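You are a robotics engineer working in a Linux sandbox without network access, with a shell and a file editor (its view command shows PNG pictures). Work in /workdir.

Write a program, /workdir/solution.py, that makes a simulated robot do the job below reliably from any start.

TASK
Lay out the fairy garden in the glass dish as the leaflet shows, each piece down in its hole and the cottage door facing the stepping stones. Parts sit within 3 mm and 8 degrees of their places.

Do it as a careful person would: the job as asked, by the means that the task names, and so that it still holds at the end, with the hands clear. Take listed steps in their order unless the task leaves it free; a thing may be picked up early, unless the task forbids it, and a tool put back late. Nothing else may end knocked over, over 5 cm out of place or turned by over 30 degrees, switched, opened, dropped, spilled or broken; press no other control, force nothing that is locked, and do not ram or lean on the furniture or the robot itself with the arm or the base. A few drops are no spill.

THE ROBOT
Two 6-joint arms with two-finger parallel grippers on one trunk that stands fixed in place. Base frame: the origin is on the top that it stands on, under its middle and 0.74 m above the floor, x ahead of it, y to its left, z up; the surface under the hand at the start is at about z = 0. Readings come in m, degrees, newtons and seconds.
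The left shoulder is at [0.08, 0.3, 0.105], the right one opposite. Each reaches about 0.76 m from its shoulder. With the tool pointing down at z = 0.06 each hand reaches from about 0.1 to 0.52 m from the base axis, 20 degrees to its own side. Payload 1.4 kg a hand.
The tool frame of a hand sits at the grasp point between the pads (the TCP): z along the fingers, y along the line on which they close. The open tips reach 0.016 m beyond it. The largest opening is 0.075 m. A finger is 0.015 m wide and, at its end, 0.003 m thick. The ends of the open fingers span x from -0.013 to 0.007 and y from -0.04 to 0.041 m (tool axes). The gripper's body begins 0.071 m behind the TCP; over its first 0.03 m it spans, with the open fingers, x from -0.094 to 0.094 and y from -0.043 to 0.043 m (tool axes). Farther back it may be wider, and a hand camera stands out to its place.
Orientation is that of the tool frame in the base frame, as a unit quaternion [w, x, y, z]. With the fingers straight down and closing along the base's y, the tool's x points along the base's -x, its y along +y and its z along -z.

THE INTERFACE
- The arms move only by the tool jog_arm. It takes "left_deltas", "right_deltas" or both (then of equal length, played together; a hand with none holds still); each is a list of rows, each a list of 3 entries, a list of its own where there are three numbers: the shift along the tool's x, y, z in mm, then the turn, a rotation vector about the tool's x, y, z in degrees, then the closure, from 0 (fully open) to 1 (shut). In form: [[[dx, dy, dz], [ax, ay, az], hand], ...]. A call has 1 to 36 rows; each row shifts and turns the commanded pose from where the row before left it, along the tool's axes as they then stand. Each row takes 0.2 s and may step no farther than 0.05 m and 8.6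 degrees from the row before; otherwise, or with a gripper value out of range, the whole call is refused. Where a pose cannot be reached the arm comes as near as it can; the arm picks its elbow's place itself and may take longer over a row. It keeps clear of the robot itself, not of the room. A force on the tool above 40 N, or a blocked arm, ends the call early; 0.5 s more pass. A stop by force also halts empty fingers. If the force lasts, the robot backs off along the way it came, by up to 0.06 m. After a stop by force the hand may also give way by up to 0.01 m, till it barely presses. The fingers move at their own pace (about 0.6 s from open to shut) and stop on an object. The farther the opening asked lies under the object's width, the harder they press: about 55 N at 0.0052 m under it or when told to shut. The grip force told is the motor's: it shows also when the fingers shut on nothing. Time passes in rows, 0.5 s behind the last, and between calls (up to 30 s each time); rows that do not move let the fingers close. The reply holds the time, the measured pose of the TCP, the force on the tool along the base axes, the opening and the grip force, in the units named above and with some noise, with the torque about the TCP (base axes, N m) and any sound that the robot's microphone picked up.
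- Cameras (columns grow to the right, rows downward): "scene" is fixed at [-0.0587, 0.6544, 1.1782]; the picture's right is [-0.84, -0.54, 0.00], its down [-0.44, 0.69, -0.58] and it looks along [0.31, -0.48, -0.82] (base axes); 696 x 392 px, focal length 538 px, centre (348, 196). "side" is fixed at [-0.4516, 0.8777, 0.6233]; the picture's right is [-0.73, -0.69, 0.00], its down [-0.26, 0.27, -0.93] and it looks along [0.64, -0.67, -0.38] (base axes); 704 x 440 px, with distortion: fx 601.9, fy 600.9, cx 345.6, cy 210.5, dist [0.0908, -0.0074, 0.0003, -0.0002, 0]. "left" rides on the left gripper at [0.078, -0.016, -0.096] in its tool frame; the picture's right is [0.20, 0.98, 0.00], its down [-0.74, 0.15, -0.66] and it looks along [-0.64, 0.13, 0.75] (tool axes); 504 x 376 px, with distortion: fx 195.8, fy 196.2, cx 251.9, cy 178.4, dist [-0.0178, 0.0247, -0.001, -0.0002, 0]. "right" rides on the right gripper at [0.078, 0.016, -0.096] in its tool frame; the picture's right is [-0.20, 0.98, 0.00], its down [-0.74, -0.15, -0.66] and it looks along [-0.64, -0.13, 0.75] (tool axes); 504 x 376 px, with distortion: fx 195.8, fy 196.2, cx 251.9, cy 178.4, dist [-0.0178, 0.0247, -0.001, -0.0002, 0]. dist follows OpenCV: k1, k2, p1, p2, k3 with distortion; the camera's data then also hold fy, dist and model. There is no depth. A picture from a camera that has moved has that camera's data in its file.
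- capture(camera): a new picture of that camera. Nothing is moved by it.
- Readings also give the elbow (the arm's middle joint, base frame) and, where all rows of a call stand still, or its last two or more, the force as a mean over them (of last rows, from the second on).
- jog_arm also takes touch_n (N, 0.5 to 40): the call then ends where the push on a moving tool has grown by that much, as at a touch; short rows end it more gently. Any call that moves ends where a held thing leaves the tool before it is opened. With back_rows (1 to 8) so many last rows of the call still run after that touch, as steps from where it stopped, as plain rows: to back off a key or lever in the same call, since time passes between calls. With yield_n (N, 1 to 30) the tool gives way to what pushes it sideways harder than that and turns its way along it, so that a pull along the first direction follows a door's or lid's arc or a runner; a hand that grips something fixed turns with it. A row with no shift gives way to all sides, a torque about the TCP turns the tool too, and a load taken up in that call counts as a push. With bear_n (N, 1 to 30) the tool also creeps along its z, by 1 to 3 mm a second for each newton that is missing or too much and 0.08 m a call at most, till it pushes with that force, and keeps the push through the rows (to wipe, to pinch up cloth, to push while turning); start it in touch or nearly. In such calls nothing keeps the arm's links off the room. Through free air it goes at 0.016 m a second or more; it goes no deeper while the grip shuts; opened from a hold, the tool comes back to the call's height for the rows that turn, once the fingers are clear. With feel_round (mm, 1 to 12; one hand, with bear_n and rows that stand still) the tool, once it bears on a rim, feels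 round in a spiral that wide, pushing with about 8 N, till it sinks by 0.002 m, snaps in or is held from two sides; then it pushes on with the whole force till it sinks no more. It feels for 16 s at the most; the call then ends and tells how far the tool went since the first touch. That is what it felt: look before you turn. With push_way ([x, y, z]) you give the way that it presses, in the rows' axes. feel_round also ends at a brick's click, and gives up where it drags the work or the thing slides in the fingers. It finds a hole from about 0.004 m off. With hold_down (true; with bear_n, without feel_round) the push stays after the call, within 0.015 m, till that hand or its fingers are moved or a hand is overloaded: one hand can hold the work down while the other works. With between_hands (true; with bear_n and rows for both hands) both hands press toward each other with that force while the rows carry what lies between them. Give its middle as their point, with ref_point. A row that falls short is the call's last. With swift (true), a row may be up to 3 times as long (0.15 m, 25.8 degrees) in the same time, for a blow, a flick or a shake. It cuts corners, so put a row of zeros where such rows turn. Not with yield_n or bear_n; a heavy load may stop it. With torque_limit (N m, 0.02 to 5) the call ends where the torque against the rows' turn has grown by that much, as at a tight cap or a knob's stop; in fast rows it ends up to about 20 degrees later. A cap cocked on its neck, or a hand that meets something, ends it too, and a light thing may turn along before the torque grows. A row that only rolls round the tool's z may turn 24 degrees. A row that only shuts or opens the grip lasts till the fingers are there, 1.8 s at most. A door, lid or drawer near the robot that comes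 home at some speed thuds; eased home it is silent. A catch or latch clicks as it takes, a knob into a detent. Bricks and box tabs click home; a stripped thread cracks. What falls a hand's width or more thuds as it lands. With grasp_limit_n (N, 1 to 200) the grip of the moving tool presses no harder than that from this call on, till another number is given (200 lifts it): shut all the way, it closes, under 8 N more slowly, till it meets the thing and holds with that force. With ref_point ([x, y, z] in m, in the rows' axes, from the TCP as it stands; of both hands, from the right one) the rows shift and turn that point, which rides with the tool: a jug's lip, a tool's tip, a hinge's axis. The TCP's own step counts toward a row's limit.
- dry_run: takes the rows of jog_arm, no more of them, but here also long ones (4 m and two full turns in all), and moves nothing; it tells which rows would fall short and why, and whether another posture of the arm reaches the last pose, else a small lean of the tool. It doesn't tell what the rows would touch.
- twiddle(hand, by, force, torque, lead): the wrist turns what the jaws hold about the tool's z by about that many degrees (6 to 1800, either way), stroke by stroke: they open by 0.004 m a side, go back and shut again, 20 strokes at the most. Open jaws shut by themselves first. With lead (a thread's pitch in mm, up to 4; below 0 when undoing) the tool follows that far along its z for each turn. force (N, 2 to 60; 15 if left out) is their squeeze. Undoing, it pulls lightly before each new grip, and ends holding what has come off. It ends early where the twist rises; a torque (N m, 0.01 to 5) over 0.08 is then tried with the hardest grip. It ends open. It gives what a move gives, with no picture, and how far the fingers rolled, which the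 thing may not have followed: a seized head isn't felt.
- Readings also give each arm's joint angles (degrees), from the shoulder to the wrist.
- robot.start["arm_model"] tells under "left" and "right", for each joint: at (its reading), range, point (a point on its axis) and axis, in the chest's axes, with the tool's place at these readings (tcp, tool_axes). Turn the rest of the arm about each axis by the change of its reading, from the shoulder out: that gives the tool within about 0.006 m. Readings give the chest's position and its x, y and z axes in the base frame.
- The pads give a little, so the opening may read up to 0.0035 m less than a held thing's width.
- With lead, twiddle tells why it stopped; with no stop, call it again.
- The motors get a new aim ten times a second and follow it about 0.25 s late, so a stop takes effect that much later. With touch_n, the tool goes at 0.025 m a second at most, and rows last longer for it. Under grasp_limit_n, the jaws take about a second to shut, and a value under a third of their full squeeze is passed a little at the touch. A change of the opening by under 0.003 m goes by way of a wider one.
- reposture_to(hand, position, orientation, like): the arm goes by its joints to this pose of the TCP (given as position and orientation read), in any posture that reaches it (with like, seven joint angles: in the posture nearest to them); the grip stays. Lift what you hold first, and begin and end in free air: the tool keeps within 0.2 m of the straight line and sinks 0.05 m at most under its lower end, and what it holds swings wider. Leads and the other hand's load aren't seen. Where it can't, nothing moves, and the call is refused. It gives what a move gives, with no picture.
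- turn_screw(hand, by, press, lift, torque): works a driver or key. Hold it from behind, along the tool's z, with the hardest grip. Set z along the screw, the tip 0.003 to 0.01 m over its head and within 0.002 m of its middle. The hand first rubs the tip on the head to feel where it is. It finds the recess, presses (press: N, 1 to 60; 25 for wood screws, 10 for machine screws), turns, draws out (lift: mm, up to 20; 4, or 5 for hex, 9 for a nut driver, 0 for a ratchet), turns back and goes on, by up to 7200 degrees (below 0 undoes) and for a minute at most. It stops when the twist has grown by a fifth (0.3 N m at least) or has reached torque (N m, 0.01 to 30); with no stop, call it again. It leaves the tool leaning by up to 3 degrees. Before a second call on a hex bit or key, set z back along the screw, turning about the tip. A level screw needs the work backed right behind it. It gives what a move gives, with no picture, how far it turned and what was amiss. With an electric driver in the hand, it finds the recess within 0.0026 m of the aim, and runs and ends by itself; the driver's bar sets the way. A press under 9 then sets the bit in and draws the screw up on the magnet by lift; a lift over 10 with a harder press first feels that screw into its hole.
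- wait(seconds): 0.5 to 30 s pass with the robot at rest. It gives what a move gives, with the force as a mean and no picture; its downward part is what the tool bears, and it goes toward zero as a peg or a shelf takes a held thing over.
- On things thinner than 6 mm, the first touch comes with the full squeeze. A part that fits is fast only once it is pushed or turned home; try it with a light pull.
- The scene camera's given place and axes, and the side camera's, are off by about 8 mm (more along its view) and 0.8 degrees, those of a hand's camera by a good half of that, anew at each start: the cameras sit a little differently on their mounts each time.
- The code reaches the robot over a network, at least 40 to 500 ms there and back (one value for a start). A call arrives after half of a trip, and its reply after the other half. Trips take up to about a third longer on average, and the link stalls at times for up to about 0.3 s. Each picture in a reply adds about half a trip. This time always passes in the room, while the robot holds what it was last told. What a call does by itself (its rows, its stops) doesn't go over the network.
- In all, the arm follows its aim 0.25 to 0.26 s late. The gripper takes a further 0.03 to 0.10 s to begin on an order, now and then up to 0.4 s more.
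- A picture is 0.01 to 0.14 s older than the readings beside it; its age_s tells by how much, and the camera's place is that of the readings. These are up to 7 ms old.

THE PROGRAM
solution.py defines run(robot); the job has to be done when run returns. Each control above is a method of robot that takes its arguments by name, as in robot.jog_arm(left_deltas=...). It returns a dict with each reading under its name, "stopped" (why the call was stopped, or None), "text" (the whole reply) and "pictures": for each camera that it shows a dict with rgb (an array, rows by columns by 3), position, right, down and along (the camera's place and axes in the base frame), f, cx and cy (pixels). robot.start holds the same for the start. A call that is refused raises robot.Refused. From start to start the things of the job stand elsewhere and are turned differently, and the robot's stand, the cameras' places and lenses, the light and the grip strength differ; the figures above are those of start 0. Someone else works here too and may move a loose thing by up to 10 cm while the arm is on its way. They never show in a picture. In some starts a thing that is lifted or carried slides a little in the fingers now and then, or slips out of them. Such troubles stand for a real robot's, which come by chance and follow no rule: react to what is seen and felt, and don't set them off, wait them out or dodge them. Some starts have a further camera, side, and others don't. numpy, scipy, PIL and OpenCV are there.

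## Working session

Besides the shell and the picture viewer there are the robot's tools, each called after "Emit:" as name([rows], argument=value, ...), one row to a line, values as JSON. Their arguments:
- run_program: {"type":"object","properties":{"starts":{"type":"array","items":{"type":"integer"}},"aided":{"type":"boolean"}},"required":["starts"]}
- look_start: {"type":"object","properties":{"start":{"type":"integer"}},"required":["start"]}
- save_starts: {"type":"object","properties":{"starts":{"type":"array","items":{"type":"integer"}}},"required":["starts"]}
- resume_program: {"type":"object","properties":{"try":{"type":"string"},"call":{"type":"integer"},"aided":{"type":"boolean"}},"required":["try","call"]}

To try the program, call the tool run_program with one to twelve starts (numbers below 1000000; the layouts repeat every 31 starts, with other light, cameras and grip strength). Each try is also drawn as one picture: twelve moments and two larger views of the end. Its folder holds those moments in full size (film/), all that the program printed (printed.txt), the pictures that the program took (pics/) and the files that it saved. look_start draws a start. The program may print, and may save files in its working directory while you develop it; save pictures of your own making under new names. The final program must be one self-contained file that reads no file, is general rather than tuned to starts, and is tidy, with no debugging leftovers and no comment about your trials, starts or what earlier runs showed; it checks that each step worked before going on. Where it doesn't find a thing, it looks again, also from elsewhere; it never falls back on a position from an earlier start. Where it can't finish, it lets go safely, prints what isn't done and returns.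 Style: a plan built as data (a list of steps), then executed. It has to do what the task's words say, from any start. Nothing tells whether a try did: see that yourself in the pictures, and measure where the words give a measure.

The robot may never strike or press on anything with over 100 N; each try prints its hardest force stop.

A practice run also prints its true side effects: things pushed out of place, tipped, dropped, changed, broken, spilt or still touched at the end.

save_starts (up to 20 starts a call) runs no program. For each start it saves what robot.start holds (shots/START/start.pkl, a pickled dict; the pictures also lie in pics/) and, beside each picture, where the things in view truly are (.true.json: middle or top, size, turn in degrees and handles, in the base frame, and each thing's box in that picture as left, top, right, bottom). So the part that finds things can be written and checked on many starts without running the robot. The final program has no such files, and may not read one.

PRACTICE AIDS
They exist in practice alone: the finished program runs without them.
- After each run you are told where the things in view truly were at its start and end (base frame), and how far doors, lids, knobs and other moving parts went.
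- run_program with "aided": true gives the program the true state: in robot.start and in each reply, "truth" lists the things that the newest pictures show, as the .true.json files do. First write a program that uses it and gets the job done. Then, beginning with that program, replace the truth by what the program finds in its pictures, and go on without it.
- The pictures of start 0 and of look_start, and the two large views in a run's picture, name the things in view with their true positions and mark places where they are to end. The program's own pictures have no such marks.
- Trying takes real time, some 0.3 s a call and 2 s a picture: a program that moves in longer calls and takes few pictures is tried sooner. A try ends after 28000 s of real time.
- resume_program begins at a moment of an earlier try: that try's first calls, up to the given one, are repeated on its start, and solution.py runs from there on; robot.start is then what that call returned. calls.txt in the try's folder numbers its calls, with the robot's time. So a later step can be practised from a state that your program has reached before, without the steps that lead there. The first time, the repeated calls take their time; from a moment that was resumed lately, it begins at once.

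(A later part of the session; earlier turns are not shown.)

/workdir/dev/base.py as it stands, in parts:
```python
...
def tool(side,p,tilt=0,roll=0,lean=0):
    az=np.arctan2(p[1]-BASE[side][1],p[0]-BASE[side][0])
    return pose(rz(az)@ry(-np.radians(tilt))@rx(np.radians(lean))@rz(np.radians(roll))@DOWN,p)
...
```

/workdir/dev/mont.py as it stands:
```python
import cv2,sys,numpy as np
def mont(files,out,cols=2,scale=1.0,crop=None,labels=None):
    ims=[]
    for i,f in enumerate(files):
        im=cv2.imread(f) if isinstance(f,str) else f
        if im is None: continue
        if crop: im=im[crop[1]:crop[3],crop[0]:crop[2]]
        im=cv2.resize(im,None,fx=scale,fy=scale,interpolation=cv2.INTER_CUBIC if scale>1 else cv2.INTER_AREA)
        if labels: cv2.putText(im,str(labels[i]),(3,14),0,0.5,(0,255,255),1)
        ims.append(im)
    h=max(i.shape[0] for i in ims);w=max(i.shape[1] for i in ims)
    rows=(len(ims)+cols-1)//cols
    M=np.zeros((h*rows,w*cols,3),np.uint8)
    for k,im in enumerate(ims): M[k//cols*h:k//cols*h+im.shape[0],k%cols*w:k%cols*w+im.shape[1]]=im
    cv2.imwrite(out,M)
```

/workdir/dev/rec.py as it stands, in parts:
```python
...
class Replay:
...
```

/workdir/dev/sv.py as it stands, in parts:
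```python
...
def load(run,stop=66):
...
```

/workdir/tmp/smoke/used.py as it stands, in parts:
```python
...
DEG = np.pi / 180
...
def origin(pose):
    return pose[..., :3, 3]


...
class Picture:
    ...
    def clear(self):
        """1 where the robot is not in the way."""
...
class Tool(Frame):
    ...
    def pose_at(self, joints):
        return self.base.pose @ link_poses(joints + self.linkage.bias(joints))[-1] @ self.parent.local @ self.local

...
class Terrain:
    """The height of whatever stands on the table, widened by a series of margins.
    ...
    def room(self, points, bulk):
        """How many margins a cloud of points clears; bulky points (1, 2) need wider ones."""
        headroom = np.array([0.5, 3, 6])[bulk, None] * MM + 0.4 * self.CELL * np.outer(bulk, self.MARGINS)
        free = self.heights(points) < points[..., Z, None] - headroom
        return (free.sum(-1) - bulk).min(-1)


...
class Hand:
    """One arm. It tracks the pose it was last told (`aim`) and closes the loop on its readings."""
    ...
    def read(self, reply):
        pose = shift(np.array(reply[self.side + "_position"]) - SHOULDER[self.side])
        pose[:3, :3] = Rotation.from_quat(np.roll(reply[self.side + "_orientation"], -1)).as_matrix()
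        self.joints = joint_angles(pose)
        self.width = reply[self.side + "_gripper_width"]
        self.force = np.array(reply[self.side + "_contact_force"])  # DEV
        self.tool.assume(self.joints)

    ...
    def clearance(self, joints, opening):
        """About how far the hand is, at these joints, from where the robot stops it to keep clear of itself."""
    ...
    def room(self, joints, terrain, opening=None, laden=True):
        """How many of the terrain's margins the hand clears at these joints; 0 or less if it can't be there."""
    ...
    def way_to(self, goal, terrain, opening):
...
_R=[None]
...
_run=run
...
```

```bash
cd /workdir/dev; cat > wy.py <<'E'
# collect travels from runs -> tmp/wy_RUN.pkl (only the troubled ones)
from core import *
import types,io,contextlib,os,re,copy
from rec import *
for run in sys.argv[1:]:
    run,stop=run.split(':')
    m=sys.modules['used']=types.ModuleType('used');exec(compile(open(f'/workdir/runs/{run}/used.py').read(),'used','exec'),m.__dict__)
    R=Replay(run,int(stop));m._R[0]=R;got=[];wt=m.Hand.way_to;flag=[]
    m.log=lambda *a:flag.append(a[0])
    def f(s,goal,terrain,opening):
        flag.clear();n=R.n;r=wt(s,goal,terrain,opening)
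        if flag or not r:
            rb=s.robot;s.robot=None;got.append((run,n,pickle.dumps(s),goal,opening));s.robot=rb
        return r
    m.Hand.way_to=f
    try:
        with contextlib.redirect_stdout(io.StringIO()): m._run(R)
    except End: pass
    pickle.dump(got,open(f'/workdir/tmp/wy_{run}.pkl','wb'))
E
(python wy.py 029_start5:380 029_start28:300 & python wy.py 029_start13:330 029_start27:420; wait)
cat > wy2.py <<'E'
from core import *
import core,types
sys.modules['used']=core
def cases():
  for f in sorted(glob.glob('/workdir/tmp/wy_*.pkl')):
    for run,n,h,goal,op in pickle.load(open(f,'rb')):
        h=pickle.loads(h);h.robot=types.SimpleNamespace(dry_run=lambda **k:{'text':''});yield run,n,h,goal,op,Terrain(h.world)
if __name__=='__main__':
  for run,n,h,goal,op,T in cases():
    msg=[];core.log=lambda *a:msg.append(a[1:]);t=time.time()
    way=h.way_to(goal,T,op);t=time.time()-t;s=''
    if way:
        J=np.vstack([np.linspace(a,b,2+int(abs(b-a).max()/(2*DEG))) for a,b in itertools.pairwise([h.joints,*way])])
        c=h.clearance(J,op)*1000;r=h.room(J,T,op);s=f'n{len(way)} c {c[0]:.0f}/{c.min():.0f}/{c[-1]:.0f} room {r[0]}/{r.min()}/{r[-1]}'
    print(run[9:],n,h.side[0],(origin(h.pose)*1000).round(),(origin(h.tool.pose_at(goal))*1000).round(),s,[int(m[0]) for m in msg],'%.1fs'%t)
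E
python wy2.py
```

```text
13 124 l [250. 113. 122.] [495. 480.  73.] n3 c 119/113/113 room 5/4/5 [1] 0.2s
13 135 l [495. 477.  52.] [216. 108. 103.] n3 c 132/83/83 room 4/4/5 [1] 0.1s
13 243 r [  91. -139.   55.] [309. 102. 123.] n3 c 22/22/125 room 0/0/5 [3] 0.2s
13 262 l [265. 400. 248.] [-10.  74.  89.]  [] 0.2s
13 263 l [265. 400. 248.] [-10.  74.  89.]  [] 0.2s
13 263 l [265. 400. 248.] [-10.  75.  89.]  [] 0.2s
13 263 l [265. 400. 248.] [-9. 80. 86.]  [] 0.2s
13 263 l [265. 400. 248.] [-11.  75.  89.]  [] 0.2s
13 263 l [265. 400. 248.] [-11.  78.  88.]  [] 0.2s
13 280 l [-9. 80. 51.] [310. 106. 169.]  [] 0.2s
13 281 l [-10.  79. 101.] [310. 106. 169.]  [] 0.2s
13 282 l [-10.  79. 101.] [305.  99. 169.]  [] 0.1s
13 282 l [-10.  79. 101.] [218. 475.  51.]  [] 0.2s
28 226 l [ 49. -90.  48.] [339.  88. 170.]  [] 0.2s
28 227 l [ 49. -90.  99.] [339.  88. 170.]  [] 0.2s
5 232 l [289. 137. 126.] [  36. -114.   93.]  [] 0.1s
5 233 l [308. 108. 151.] [  36. -114.   93.] n3 c 143/14/20 room 5/1/2 [1] 0.1s
5 249 l [  35. -114.   51.] [306. 104. 141.]  [] 0.1s
5 250 l [  36. -113.   97.] [306. 104. 141.]  [] 0.1s
5 251 l [  35. -112.   95.] [306. 104. 141.]  [] 0.1s
5 251 l [  35. -112.   95.] [ 117. -110.   57.] n3 c 15/15/51 room 1/1/5 [1] 0.1s
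5 292 r [299. 110. 160.] [ 156. -382.   76.]  [] 0.2s
5 302 r [ 174. -396.   47.] [ 163. -368.   72.]  [] 0.1s
5 303 r [ 154. -381.  128.] [ 163. -368.   72.]  [] 0.1s
5 347 r [ 151. -380.   81.] [ 163. -374.   72.]  [] 0.1s
5 376 r [ 146. -383.   54.] [307. 104. 170.]  [] 0.2s
```

```bash
cd /workdir && wc -l src/*.py && ls dev && ls runs | tail -8
```

```text
   164 src/p1_geometry.py
   168 src/p2_shapes.py
   110 src/p2b_kit.py
   238 src/p3_vision.py
   115 src/p4_belief.py
   392 src/p5_world.py
   402 src/p6_hand.py
   160 src/p7_routes.py
   405 src/p8_gardener.py
    36 src/p9_plan.py
  2190 total
__pycache__
at.py
ba.py
ba2.py
ba3.py
base.py
build.py
cal.py
cal2.py
ck.py
core.py
cov.py
cov2.py
cov3.py
cu.py
devtail.py
dims.py
door.py
dr.py
dr2.py
ds.py
dump.py
e1.py
e2.py
e3.py
e4.py
e5.py
ed.py
edge.py
feas.py
fing.py
fr.py
fr2.py
g10.py
g5.py
g6.py
g7.py
g8.py
g9.py
geo.py
hist.py
k0.py
kc.py
kc2.py
kc3.py
kin.py
lay.py
ld.py
lg
ln.py
mc.py
mc2.py
mcr
mont.py
mv.py
o1.py
o2.py
o3.py
one.py
pb.py
pb10.py
pb11.py
pb2.py
pb3.py
pb4.py
pb5.py
pb6.py
pb7.py
pb8.py
pb9.py
pf.py
pf2.py
pf3.py
pf4.py
pr.py
pr2.py
pr3.py
q1.py
q2.py
q3.py
q4.py
q5.py
q6.py
rec.py
sc.py
sm.py
smoke.py
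sv.py
sv2.py
t1.py
t2.py
t3.py
top.py
truth.py
vis.py
w1.py
wt.py
wy.py
wy2.py
030_start67
030_start98
031_start36
031_start5
031_start67
032_start36
032_start5
032_start67
```

```bash
cd /workdir && cat src/p1*.py src/p6*.py
```

```text
"""Lay out the fairy garden in the glass dish, step by step as the leaflet shows.

The hand cameras find every thing by matching a solid model of it. One Kalman filter holds
the places of the things together with the errors of the arms and cameras, so each picture
also calibrates the robot. PLAN, at the end of the file, lists the steps.
"""
import itertools
import re
from collections import namedtuple
from functools import cached_property, lru_cache

import cv2
import numpy as np
from scipy.linalg import block_diag
from scipy.spatial import ConvexHull
from scipy.spatial.transform import Rotation

MM = 0.001
DEG = np.pi / 180
X, Y, Z = range(3)
UP = np.array([0.0, 0.0, 1.0])


# ----------------------------------------------------------------------------- geometry
# Poses are 4x4 matrices; most helpers also take stacks of them. A small change of a pose
# is six numbers: a turn about its own origin, then a shift, both in its parent's axes.

def shift(offset):
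    offset = np.asarray(offset, float)
    pose = np.zeros(offset.shape[:-1] + (4, 4)) + np.eye(4)
    pose[..., :3, 3] = offset
    return pose


def turn(axis, angle):
    angle = np.asarray(angle, float)
    i, j = (axis + 1) % 3, (axis + 2) % 3
    pose = np.zeros(angle.shape + (4, 4)) + np.eye(4)
    pose[..., i, i] = pose[..., j, j] = np.cos(angle)
    pose[..., j, i] = np.sin(angle)
    pose[..., i, j] = -pose[..., j, i]
    return pose


def origin(pose):
    return pose[..., :3, 3]


def raised(pose, height, line=UP):
    return shift(np.multiply.outer(height, line)) @ pose


def inverse(pose):
    result = np.zeros_like(pose)
    result[..., :3, :3] = np.swapaxes(pose[..., :3, :3], -1, -2)
    result[..., :3, 3] = -np.einsum("...ji,...j->...i", pose[..., :3, :3], origin(pose))
    result[..., 3, 3] = 1
    return result


def apply(pose, points):
    """Points (n x 3) of a pose's frame, in its parent's frame."""
    return points @ np.swapaxes(pose[..., :3, :3], -1, -2) + origin(pose)[..., None, :]


def nudged(pose, step):
    step = np.asarray(step, float)
    result = shift(origin(pose) + step[..., 3:])
    result[..., :3, :3] = Rotation.from_rotvec(step[..., :3]).as_matrix() @ pose[..., :3, :3]
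    return result


def change(start, end):
    """The step that nudges one pose into another."""
    rotation = Rotation.from_matrix(end[..., :3, :3] @ np.swapaxes(start[..., :3, :3], -1, -2))
    return np.concatenate([rotation.as_rotvec(), origin(end) - origin(start)], -1)


def near(pose, other, distance, angle):
    step = change(pose, other)
    return (length(step[..., 3:]) < distance) & (length(step[..., :3]) < angle)


def adjoint(pose):
    rotation = pose[:3, :3]
    x, y, z = origin(pose)
    result = np.zeros((6, 6))
    result[:3, :3] = result[3:, 3:] = rotation
    result[3:, :3] = np.array([[0, -z, y], [z, 0, -x], [-y, x, 0]]) @ rotation
    return result


def length(vector):
    return np.sqrt(np.square(vector).sum(-1))


def unit(vector):
    return vector / np.maximum(length(vector), 1e-12)[..., None]


def spread(tilt, yaw, across, height):
    """Standard deviations of a pose, from degrees and millimetres."""
    return np.array([tilt * DEG, tilt * DEG, yaw * DEG, across * MM, across * MM, height * MM])


def grid(*axes):
    """Every combination of the given values, one to a row."""
    return np.stack(np.meshgrid(*axes, indexing="ij"), -1).reshape(-1, len(axes)).astype(float)


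# --------------------------------------------------------------------------- kinematics

SHOULDER = {"left": np.array([0.06, 0.3, 0.105]), "right": np.array([0.06, -0.3, 0.105])}
JOINT_AXES = (Z, Y, Y, Y, X, Z)
JOINT_STEPS = shift([(0, 0, 0), (0.02, 0, 0), (0, 0, 0.264), (-0.06, 0, 0.245), (0, 0, 0.074), (0, 0, 0)])
WRIST_TO_TOOL = np.array([0.044, 0, 0.1663])
JOINT_LOW = np.array([-148, -88, 24, -88, -88, -118]) * DEG
JOINT_HIGH = np.array([148, 118, 175, 88, 88, 118]) * DEG
LINK_MASSES = np.array([0, 1.3, 1.0, 0.45, 0.4, 0.7])
LINK_CENTRES = shift([(0, 0, 0), (0, 0, 0.13), (-0.05, 0, 0.12), (-0.04, 0, 0.06), (0, 0, 0.01), (0.015, 0, 0.08)])


def link_poses(joints):
    """Poses of the six links and of the tool, from the shoulder."""
    poses, pose = [], np.eye(4)
    for k, axis in enumerate(JOINT_AXES):
        pose = pose @ JOINT_STEPS[k] @ turn(axis, joints[..., k])
        poses.append(pose)
    return poses + [pose @ shift(WRIST_TO_TOOL)]


def joint_angles(tool):
    """Joint angles for a tool pose given from the shoulder. Where it is too far, the elbow is just past its limit."""
    wrist = origin(tool) - tool[..., :3, :3] @ WRIST_TO_TOOL
    swing = np.arctan2(wrist[..., Y], wrist[..., X])
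    local = turn(Z, -swing) @ tool
    lean = -np.arcsin(np.clip(local[..., Y, Z], -1, 1))
    pitch = np.arctan2(local[..., X, Z], local[..., Z, Z]) % (2 * np.pi)
    rest = turn(X, -lean) @ turn(Y, -pitch) @ local
    roll = np.arctan2(rest[..., Y, X], rest[..., X, X])
    out = length(wrist[..., :2]) - 0.02 - 0.074 * np.sin(pitch)
    up = wrist[..., Z] - 0.074 * np.cos(pitch)
    upper, fore = 0.264, np.hypot(0.245, 0.06)
    cosine = (out ** 2 + up ** 2 - upper ** 2 - fore ** 2) / (2 * upper * fore)
    bend = np.arccos(np.clip(cosine, -1, np.cos(10 * DEG)))
    lift = np.arctan2(out, up) - np.arctan2(fore * np.sin(bend), upper + fore * np.cos(bend))
    elbow = bend + np.arctan2(0.06, 0.245)
    return np.stack([swing, lift, elbow, pitch - lift - elbow, lean, roll], -1)


def gravity_torques(joints):
    links = link_poses(joints)
    torques, mass, moment = [], 0.0, 0.0
    for k in reversed(range(6)):
        mass += LINK_MASSES[k]
        moment = moment + LINK_MASSES[k] * origin(links[k] @ LINK_CENTRES[k])
        lever, axis = moment - mass * origin(links[k]), links[k][..., :3, JOINT_AXES[k]]
        torques.append(9.8 * (lever[..., X] * axis[..., Y] - lever[..., Y] * axis[..., X]))
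    return np.stack(torques[::-1], -1)


def joint_room(joints):
    """How far the tightest joint is from its limit; negative where out of reach."""
    return np.minimum(joints - JOINT_LOW, JOINT_HIGH - joints).min(-1)
# ----------------------------------------------------------------------------- obstacles

class Terrain:
    """The height of whatever stands on the table, widened by a series of margins.

    Other people's things count as tall all over or, for `tight` spots, only away from their edges.
    """

    CELL = 2 * MM
    MARGINS = (0, 1, 2, 4, 7, 10, 14)  # in cells
    CLUTTER_HEIGHTS = np.float32([0, 0.04, 0.128])
    WALL = 0.68

    def __init__(self, world, without=(), tight=False):
        self.table_end = max(world.table_end, world.dish.centre[Y])
        clutter = np.kron(world.clutter, np.ones((2, 2), np.uint8))
        heights = self.CLUTTER_HEIGHTS[clutter + cv2.erode(clutter, None, iterations=7 * tight)]
        x, y = np.indices(heights.shape) * self.CELL + TABLE[0, 0, :2, None, None]
        heights[np.hypot(x - 0.06, abs(y) - 0.3) < 0.045] = 0.1
        heights[np.hypot(x, y) < 0.05] = 0.09
        heights[(np.hypot(x + 0.02, y) < 0.04) | (x > self.WALL)] = 1
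        for thing in world.things:
            for solid in thing.shape.solids if thing.ever_seen and not thing.held and thing not in without else ():
                self.stamp(heights, solid, thing.pose, x, y)
        for solid in GLASS_RIM if world.dish.ever_seen else ():
            self.stamp(heights, solid, world.dish.pose, x, y)
        kernels = [cv2.getStructuringElement(form, (3, 3)) for form in (cv2.MORPH_RECT, cv2.MORPH_CROSS)]
        maps = [heights]
        for margin in range(1, self.MARGINS[-1] + 1):
            heights = cv2.dilate(heights, kernels[margin % 2])
            maps += [heights] * (margin in self.MARGINS)
        self.maps = np.stack(maps, -1)

    def stamp(self, heights, solid, pose, x, y):
        cells = cell_of(apply(pose, solid.corners), self.CELL)
        area = tuple(slice(max(low, 0), max(high + 1, 0)) for low, high in zip(cells.min(0), cells.max(0)))
        a, b, c, d = (solid.planes @ inverse(pose)).T
        c = np.where(abs(c) < 1e-6, 1e-6, c)
        limits = (0.5 * MM - a * x[area][..., None] - b * y[area][..., None] - d) / c
        top, bottom = limits[..., c > 0].min(-1), limits[..., c < 0].max(-1)
        heights[area] = np.where(top > bottom, np.maximum(heights[area], top), heights[area])

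    def heights(self, points):
        """The height under each point, for each margin."""
        cells = np.clip(cell_of(points, self.CELL), 0, np.array(self.maps.shape[:2]) - 1)
        return self.maps[cells[..., 0], cells[..., 1]]

    def room(self, points, bulk):
        """How many margins a cloud of points clears; bulky points (1, 2) need wider ones."""
        headroom = np.array([0.5, 3, 6])[bulk, None] * MM + 0.4 * self.CELL * np.outer(bulk, self.MARGINS)
        free = self.heights(points) < points[..., Z, None] - headroom
        return (free.sum(-1) - bulk).min(-1)


@lru_cache
def gripper_cloud(side, opening):
    """Points on the outside of a gripper and its camera, and the bulk of each."""
    levels = np.r_[16:-12:-4, -14:-67:-10]
    front, back, inner, outer = (np.interp(-levels, -FINGER[:, 0], column) for column in FINGER.T[1:])
    fingers = np.vstack([np.c_[x, sign * (y + opening / 2), levels] for sign in (1, -1)
                         for x in (front + 1, (front + back) / 2, back) for y in (inner, outer)])
    half = max(50, opening / 2 + 26)
    body = grid(np.linspace(-94, 6, 5), np.linspace(-half, half, 6), [-68, -110])
    wrist = np.vstack([ring(36, z, x=-44, count=8) for z in (-140, -190)])
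    camera = grid([35, 62, 94], np.array([0, 32]) * (-1 if side == "left" else 1), [-82, -112])
    points = np.vstack([fingers, body, wrist, camera])
    return points * MM, np.digitize(-points[:, Z], (12, 60))


# ---------------------------------------------------------------------------------- hands

class Setback(Exception):
    """A part of a step did not work; the step may be tried again."""


CAMERA_MOUNT = np.array([[0.20220, -0.73864, -0.64306, 0.0781], [0.97934, 0.15251, 0.13277, -0.016],
                         [0.0, -0.65662, 0.75422, -0.0967], [0, 0, 0, 1]])
WIDE_OPEN = 75 * MM
WRIST_MOTOR = apply(turn(Y, -90 * DEG), np.vstack([ring(30, along, count=8) for along in (45, 75, 104)])) * MM
# What the robot keeps the left hand out of. Drums (x, y, radius, bottom, top): over the arms' plates, and the
# mast's foot. Capsules (ends, radius): the mast, and the parked right arm's base, upper arm and forearm.
ROBOT_DRUMS = np.array([*((60, y, 46, 31, 59) for y in (369, 231, -231, -369)), (0, 0, 54, 0, 49), (0, 0, 38, 0, 90)]) * MM
ROBOT_CAPSULES = [(np.array(start) * MM, np.array(end) * MM, radius * MM) for start, end, radius in (
    ((21, 0, 50), (-128, 0, 450), 23), ((60, -300, 0), (78, -308, 105), 50),
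    ((78, -308, 105), (21, -282, 361), 50), ((0, -272, 420), (222, -376, 481), 50))]


def capsule_gap(points, start, end, radius):
    """How far each point stays outside a capsule."""
    axis, offset = end - start, points - start
    part = np.clip((offset * axis).sum(-1) / (axis * axis).sum(-1), 0, 1)
    return length(offset - part[..., None] * axis) - radius


def drum_gap(points, x, y, radius, bottom, top):
    """About how far each point stays outside an upright drum."""
    return np.maximum(length(points[..., :2] - (x, y)) - radius, np.maximum(bottom - points[..., Z], points[..., Z] - top))


def camera_pose(data):
    pose = shift(data["position"])
    pose[:3, :3] = Rotation.from_matrix(np.array([data["right"], data["down"], data["along"]]).T).as_matrix()
    return pose


class Hand:
    """One arm. It tracks the pose it was last told (`aim`) and closes the loop on its readings."""

    ROW_SHIFT, ROW_TURN, ROWS = 40 * MM, 8 * DEG, 36
    # Friction stops a joint short of its aim: by about LEAD, when it comes in from the side of RUN_UP.
    RUN_UP = np.array([1.2, -1.8, -2, 2.4, 2.6, 1.2]) * DEG
    LEAD = np.array([-0.3, 0.42, 0.45, -0.58, -0.53, -0.33]) * DEG

    def __init__(self, robot, world, side):
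        self.robot, self.world, self.side = robot, world, side
        self.mirror = 1 if side == "left" else -1
        self.mount = np.diag([1, self.mirror, 1, 1]) @ CAMERA_MOUNT @ np.diag([self.mirror, 1, 1, 1])
        self.tool = Tool(world.belief, side)
        self.camera = Frame(world.belief, self.tool, self.mount, spread(0.3, 0.3, 3.7, 4.3))
        self.load, self.grip, self.lead = None, 0.0, self.LEAD
        self.approach = UP  # the line of its short moves, per unit of height
        self.trail = []  # the last waypoints by which it came
        self.shunned = []  # poses at which something went wrong
        self.read(robot.start)
        self.aim, self.opening = self.joints, self.width
        self.astray = False  # whether the robot may have cut rows short, so that `aim` is not what it follows

    @property
    def pose(self):
        self.tool.assume(self.joints)
        return self.tool.pose

    def read(self, reply):
        pose = shift(np.array(reply[self.side + "_position"]) - SHOULDER[self.side])
        pose[:3, :3] = Rotation.from_quat(np.roll(reply[self.side + "_orientation"], -1)).as_matrix()
        self.joints = joint_angles(pose)
        self.width = reply[self.side + "_gripper_width"]
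        self.force = np.array(reply[self.side + "_contact_force"])  # DEV
        self.tool.assume(self.joints)

    def look(self):
        data = self.robot.capture(camera=self.side)["pictures"][self.side]
        self.joints = joint_angles(shift(-SHOULDER[self.side]) @ camera_pose(data) @ inverse(self.mount))
        return Picture(data, self.camera, self.joints, fingers_shape(round(self.width / MM)))

    def see_fingers(self, picture):
        """Learn from the fingers' outline how the camera sits on the hand."""
        picture.refresh()
        jacobian, doubt = self.world.belief.relation(self.tool, self.camera)
        fit = picture.match(picture.fingers, self.tool.pose, doubt)
        if fit and fit.score > 0.45:
            self.world.belief.correct(jacobian, *tempered(fit, picture, picture.fingers))

    # --- commands

    def path(self, waypoints):
        """The joints at the aim and after each of the rows that lead through the waypoints."""
        path = [self.aim]
        for goal in np.clip(waypoints, JOINT_LOW + 0.3 * DEG, JOINT_HIGH - 0.3 * DEG):
            for count in itertools.count(1):
                joints = np.linspace(path[-1], goal, count + 1)
                poses = link_poses(joints)[-1]
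                if near(poses[:-1], poses[1:], self.ROW_SHIFT, self.ROW_TURN).all():
                    break
            path += list(joints[1:])

    def rows(self, path, opening):
        poses = link_poses(path)[-1]
        closure = float(np.clip(1 - opening / WIDE_OPEN, 0, 1))
        return {self.side + "_deltas": [[(step[3:] / MM).tolist(), (step[:3] / DEG).tolist(), closure]
                                        for step in change(np.eye(4), inverse(poses[:-1]) @ poses[1:])]}

    def drive(self, *waypoints):
        path = self.path(waypoints)
        for first in range(0, len(path) - 1, self.ROWS):
            batch = path[first:first + self.ROWS + 1]
            try:
                reply = self.robot.jog_arm(**self.rows(batch, self.opening))
            except self.robot.Refused as refusal:
                raise Setback(f"a move of the {self.side} arm was refused: {refusal}") from refusal
            self.read(reply)
            self.aim = batch[-1]
            self.astray |= self.clearance(batch[1:], self.width).min() < 25 * MM
            load = self.load
            if load and self.width < max(0.3 * self.grip, 1.5 * MM):
                self.lose_load()
            if reply["stopped"] or "out of reach" in reply["text"] or abs(self.aim - self.joints).max() > 8 * DEG:
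                log("STOPPED", reply["stopped"], [l for l in reply["text"].splitlines() if "reach" in l], (self.aim - self.joints) / DEG, self.width / MM, origin(self.pose) / MM, self.force)  # DEV
                self.aim, self.astray = self.joints, True
                self.regain()
                if self.load is load:
                    raise self.balk(self.tool.pose_at(path[-1]), f"stopped short ({reply['stopped'] or 'out of reach'})")
            if self.load is not load:
                raise Setback(f"the {load.name} slipped out of the fingers")

    def balk(self, pose, trouble):
        """A setback at a pose, which later plans will avoid."""
        self.shunned.append(pose)
        return Setback(f"the {self.side} hand {trouble}")

    def lose_load(self):
        """Note that the held piece has fallen, to somewhere under the hand."""
        below = origin(self.pose) * (1, 1, 0)
        self.load.put(shift(below + UP * self.world.support(below[None], self.load)), np.zeros(6))
        self.load.known = False
        self.load = None

    def regain(self):
        """If the aim may be astray, make the pose that the arm has the pose that it is told."""
        if not self.astray:
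            return
        pose = shift(SHOULDER[self.side]) @ link_poses(self.joints)[-1]
        orientation = np.roll(Rotation.from_matrix(pose[:3, :3]).as_quat(), 1)
        try:
            reply = self.robot.reposture_to(hand=self.side, position=origin(pose).tolist(), orientation=orientation.tolist())
        except self.robot.Refused:
            log("regain refused")  # DEV
            return
        self.aim, self.astray = self.joints, False
        self.read(reply)
        log("   regained", (self.aim - self.joints) / DEG)  # DEV

    def jaws(self, opening):
        if abs(min(opening, WIDE_OPEN) - self.opening) > 0.5 * MM:
            self.opening = min(opening, WIDE_OPEN)
            self.drive(self.aim)

    # --- long moves

    def clearance(self, joints, opening):
        """About how far the hand is, at these joints, from where the robot stops it to keep clear of itself."""
        links = [shift(SHOULDER[self.side]) @ link for link in link_poses(joints)]
        as_left = (1, self.mirror, 1)
        points = apply(links[-1], gripper_cloud(self.side, round(opening / MM))[0]) * as_left
        shoulder, elbow, wrist = (origin(link)[:, None] * as_left for link in links[1:4])
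        forearm = elbow + (wrist - elbow) * np.linspace(0, 1, 9)[:, None]
        own = [(SHOULDER["left"] * (1, 1, 0), shoulder, 0.05), (shoulder, elbow, 0.042)]
        return np.min([capsule_gap(points, *capsule).min(1) for capsule in own + ROBOT_CAPSULES]
                      + [capsule_gap(forearm, *capsule).min(1) - 0.05 for capsule in ROBOT_CAPSULES]
                      + [drum_gap(points, *drum).min(1) for drum in ROBOT_DRUMS], 0)

    def room(self, joints, terrain, opening=None, laden=True):
        """How many of the terrain's margins the hand clears at these joints; 0 or less if it can't be there."""
        opening = self.width if opening is None else opening
        points, bulk = gripper_cloud(self.side, round(opening / MM))
        if self.load and laden:
            corners = apply(self.load.local, self.load.shape.edges.point[::4])
            points, bulk = np.vstack([points, corners]), np.r_[bulk, np.ones(len(corners), int)]
        room = np.zeros(len(joints), int)
        possible = joint_room(joints) > 2 * DEG
        if possible.any():
            joints = joints[possible]
            poses = self.tool.pose_at(joints)
            wrists = poses @ shift(-WRIST_TO_TOOL) @ turn(Z, -joints[:, 5]) @ turn(X, -joints[:, 4])
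            room[possible] = np.minimum(terrain.room(apply(poses, points), bulk),
                                        terrain.room(apply(wrists, WRIST_MOTOR), np.full(len(WRIST_MOTOR), 2)))
        return room

    def stance(self, swing, radius, height, tilt, roll=0, lean=0):
        """Joints for a pose given round the shoulder, in degrees and metres; outwards is positive."""
        pose = (turn(Z, self.mirror * swing * DEG) @ shift((radius, 0, height - SHOULDER[self.side][Z]))
                @ turn(Y, -tilt * DEG) @ turn(X, lean * DEG) @ turn(Z, self.mirror * roll * DEG) @ turn(Y, np.pi))
        return joint_angles(pose)

    def vantage(self, point, bearing, distance, terrain):
        """Joints from which the camera sees a point past the fingers, from about that side, and their cost."""
        veer, slant, farther, roll = grid((0, -25, 25, -50, 50, -90, 90, -135, 135, 180), (50, 38, 26, 12),
                                          (0, 0.03, 0.06, 0.1, 0.15), np.arange(0, 360, 30)).T
        poses = (shift(point) @ turn(Z, bearing + veer * DEG) @ turn(Y, slant * DEG) @ shift(np.outer(distance + farther, UP))
                 @ turn(Z, roll * DEG) @ turn(Y, 197 * DEG) @ shift(-origin(self.mount)))
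        joints = self.tool.joints_for(poses)
        costs = ((veer / 35) ** 2 + ((slant - 38) / 14) ** 2 + farther / 0.03 - 4 * (-1 - poses[:, Z, Z])
                 + 0.3 * abs(joints - self.joints).max(1))
        usable = np.flatnonzero((joint_room(joints) > 5 * DEG) & (joints[:, 2] > 40 * DEG) & (poses[:, Z, 3] > 0.11))
        usable = usable[np.argsort(costs[usable])[:300]]
        usable = usable[(self.room(joints[usable], terrain) >= 5) & (self.clearance(joints[usable], self.width) > 14 * MM)]
        usable = usable[self.room(self.tool.joints_for(raised(poses[usable], -15 * MM)), terrain) >= 4]
        return (costs[usable[0]], joints[usable[0]]) if len(usable) else (np.inf, None)

    def aloft(self, joints, height, radius=None):
        """Joints above a pose, with the hand tipped outwards no more than that height needs."""
        pose = self.tool.pose_at(joints)
        out = (origin(pose) - SHOULDER[self.side]) * (1, 1, 0)
        move = max(height - pose[Z, 3], 0) * UP + (unit(out) * radius - out if radius else 0)
        tips = np.outer(np.arange(0, 70, 4) * DEG, np.cross(unit(out), UP))
        options = self.tool.joints_for(nudged(pose, np.c_[tips, np.tile(move, (len(tips), 1))]))
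        options[:, 5] = np.clip(options[:, 5], JOINT_LOW[5] + 4 * DEG, JOINT_HIGH[5] - 4 * DEG)
        return options[np.argmax(joint_room(options) > 3 * DEG)]

    def travel(self, goal, terrain, opening=None):
        """Go to these joints by the lowest way that keeps well clear of everything, and set the jaws on the way."""
        self.regain()
        self.approach = UP
        way = self.way_to(goal, terrain, max(opening or 0, self.width))
        if not way and self.trail:
            trail, self.trail = self.trail, []
            self.drive(*np.repeat(trail[::-1], 2, 0))
            way = self.way_to(goal, terrain, max(opening or 0, self.width))
        if not way:
            raise self.balk(self.tool.pose_at(goal), "finds no free way")
        self.trail = (self.trail + way)[-2 if len(way) > 1 else -4:]
        if opening and len(way) > 1 and self.pose[Z, 3] < 0.11:
            self.drive(way.pop(0))
        self.opening = opening or self.opening
        self.drive(*np.repeat(way, 2, 0))

    def way_to(self, goal, terrain, opening):
        start, end = origin(self.pose), origin(self.tool.pose_at(goal))
        ways = [[goal]] if min(start[Z], end[Z]) > 0.115 or length((end - start)[:2]) < 0.03 else []
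        ways += [[self.aloft(self.joints, height, radius), self.aloft(goal, height, radius), goal]
                 for radius in (None, 0.3) for height in (0.105, 0.13, 0.155, 0.18, 0.21, 0.25)]
        rated = []
        for way in ways:
            joints = np.vstack([np.linspace(a, b, 2 + int(abs(b - a).max() / (2 * DEG)))
                                for a, b in itertools.pairwise([self.joints, *way])])
            places = origin(link_poses(joints)[-1])
            away = np.minimum(length(places - places[0]), length(places - places[-1]))
            sagging = self.tool.joints_for(raised(self.tool.pose_at(joints), -np.minimum(0.3 * away, 14 * MM)))
            sagging = np.clip(sagging, JOINT_LOW + 2.1 * DEG, JOINT_HIGH - 2.1 * DEG)
            leeway = 3 + self.clearance(joints, opening) // (5 * MM)
            lack = np.minimum(2 + away // 0.03, 5) - np.minimum(self.room(sagging, terrain, opening), leeway)
            rated.append((lack[away > 5 * MM].max(initial=0), len(rated), way))
            if rated[-1][0] <= 0 and self.can_follow(way, opening):
                return way
        for lack, _, way in sorted(rated):
            if 0 < lack < 4 and self.can_follow(way, opening):
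                log("tight way", lack, _)  # DEV
                return way
        return None

    def can_follow(self, way, opening, last=ROWS):
        """Whether the robot would let the hand go through the last so many rows of a way."""
        path = self.path(way)
        if len(path) > self.ROWS:
            path = np.vstack([path[np.linspace(0, len(path) - 9, self.ROWS - 8).astype(int)], path[-8:]])
        verdict = self.robot.dry_run(**self.rows(path, opening))["text"]
        short = re.search(self.side + r" hand would fall short([^(\n]*)", verdict)
        if short: log("DRY", len(path) - 1, verdict[:160])  # DEV
        return not short or max(map(int, re.findall(r"\d+", short[1])), default=len(path)) < len(path) - last

    def admits(self, pose, line, opening):
        """Whether the robot lets the hand come to a pose along a line, with a little to spare all round."""
        poses = np.vstack([raised(pose, np.array([40, 20, 0]) * MM, unit(line)), shift(ring(1.5 * MM, 0, count=4)) @ pose])
        joints = self.tool.joints_for(poses) + self.LEAD
        return (self.clearance(joints, opening).min() > 10 * MM
                or self.can_follow([self.aloft(self.aim, 0.18), self.aloft(joints[0], 0.18), *joints], opening, len(joints)))

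    # --- short moves

    def swoop(self, pose, point):
        """Bring a point of the hand down on a pose with all joints in motion, so that each stops at its usual lead."""
        self.regain()
        joints = self.tool.joints_for(pose)
        if joint_room(joints) < 0:
            raise self.balk(pose, "does not reach its place")
        places = apply(link_poses(joints + 1e-4 * np.eye(7, 6))[-1], point[None])[:, 0]
        slopes = (places[:6] - places[6]).T / 1e-4
        for swing in (self.RUN_UP, self.RUN_UP / 3, 0 * self.RUN_UP):
            run_up = swing + np.linalg.pinv(slopes) @ (18 * MM * unit(self.approach) - slopes @ swing)
            way = joints + self.lead + np.outer((1, 1, 0.66, 0.33, 0), run_up)
            if self.clearance(way, self.width).min() > 30 * MM or self.can_follow(way, self.width):
                break
        else:
            raise self.balk(pose, "would come too near the robot")
        self.drive(*way)
        unusual = self.aim - self.joints - self.LEAD
        self.astray |= abs(unusual).max() > 1.3 * DEG
        self.lead = (self.lead + self.LEAD + unusual.clip(-DEG, DEG)) / 2

    def hover(self, pose, point, tolerance):
        """Swoop until a point of the hand is plumb with its place at that pose."""
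        for attempt in range(7):
            self.swoop(pose, point)
            miss = (apply(pose, point[None]) - apply(self.pose, point[None]))[0]
            if length(miss[:2]) < tolerance * (1 + 0.1 * attempt):
                break
        log("   hover", attempt, miss / MM, change(self.pose, pose)[:3] / DEG)  # DEV
        if length(miss[:2]) > 5 * MM:
            raise self.balk(pose, "does not get to its place")

    def rise(self, height):
        """Aim higher by that much along the line of approach, or lower if it is negative."""
        steps = np.linspace(0, height, 2 + int(abs(height) / (8 * MM)))
        joints = self.tool.joints_for(raised(self.tool.pose_at(self.aim), steps, self.approach))
        self.drive(*(self.aim + joints[1:] - joints[0]))

    def sink(self, level, push):
        """Go down to that level, or until the aim is `push` lower than the hand gets; returns that lag."""
        lag = 0.0
        for _ in range(15):
            start = self.pose[Z, 3]
            if start < level + 0.8 * MM or lag > push - 0.5 * MM:
                break
            step = np.clip(0.8 * (start - level), 1.5 * MM, push + 2 * MM - lag)
            self.rise(-step)
            lag = max(lag + step - start + self.pose[Z, 3], 0)
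        return lag

    def relax(self):
        """Stop pushing, without moving."""
        self.drive(self.joints + np.clip(self.aim - self.joints, -0.3 * DEG, 0.3 * DEG))
```

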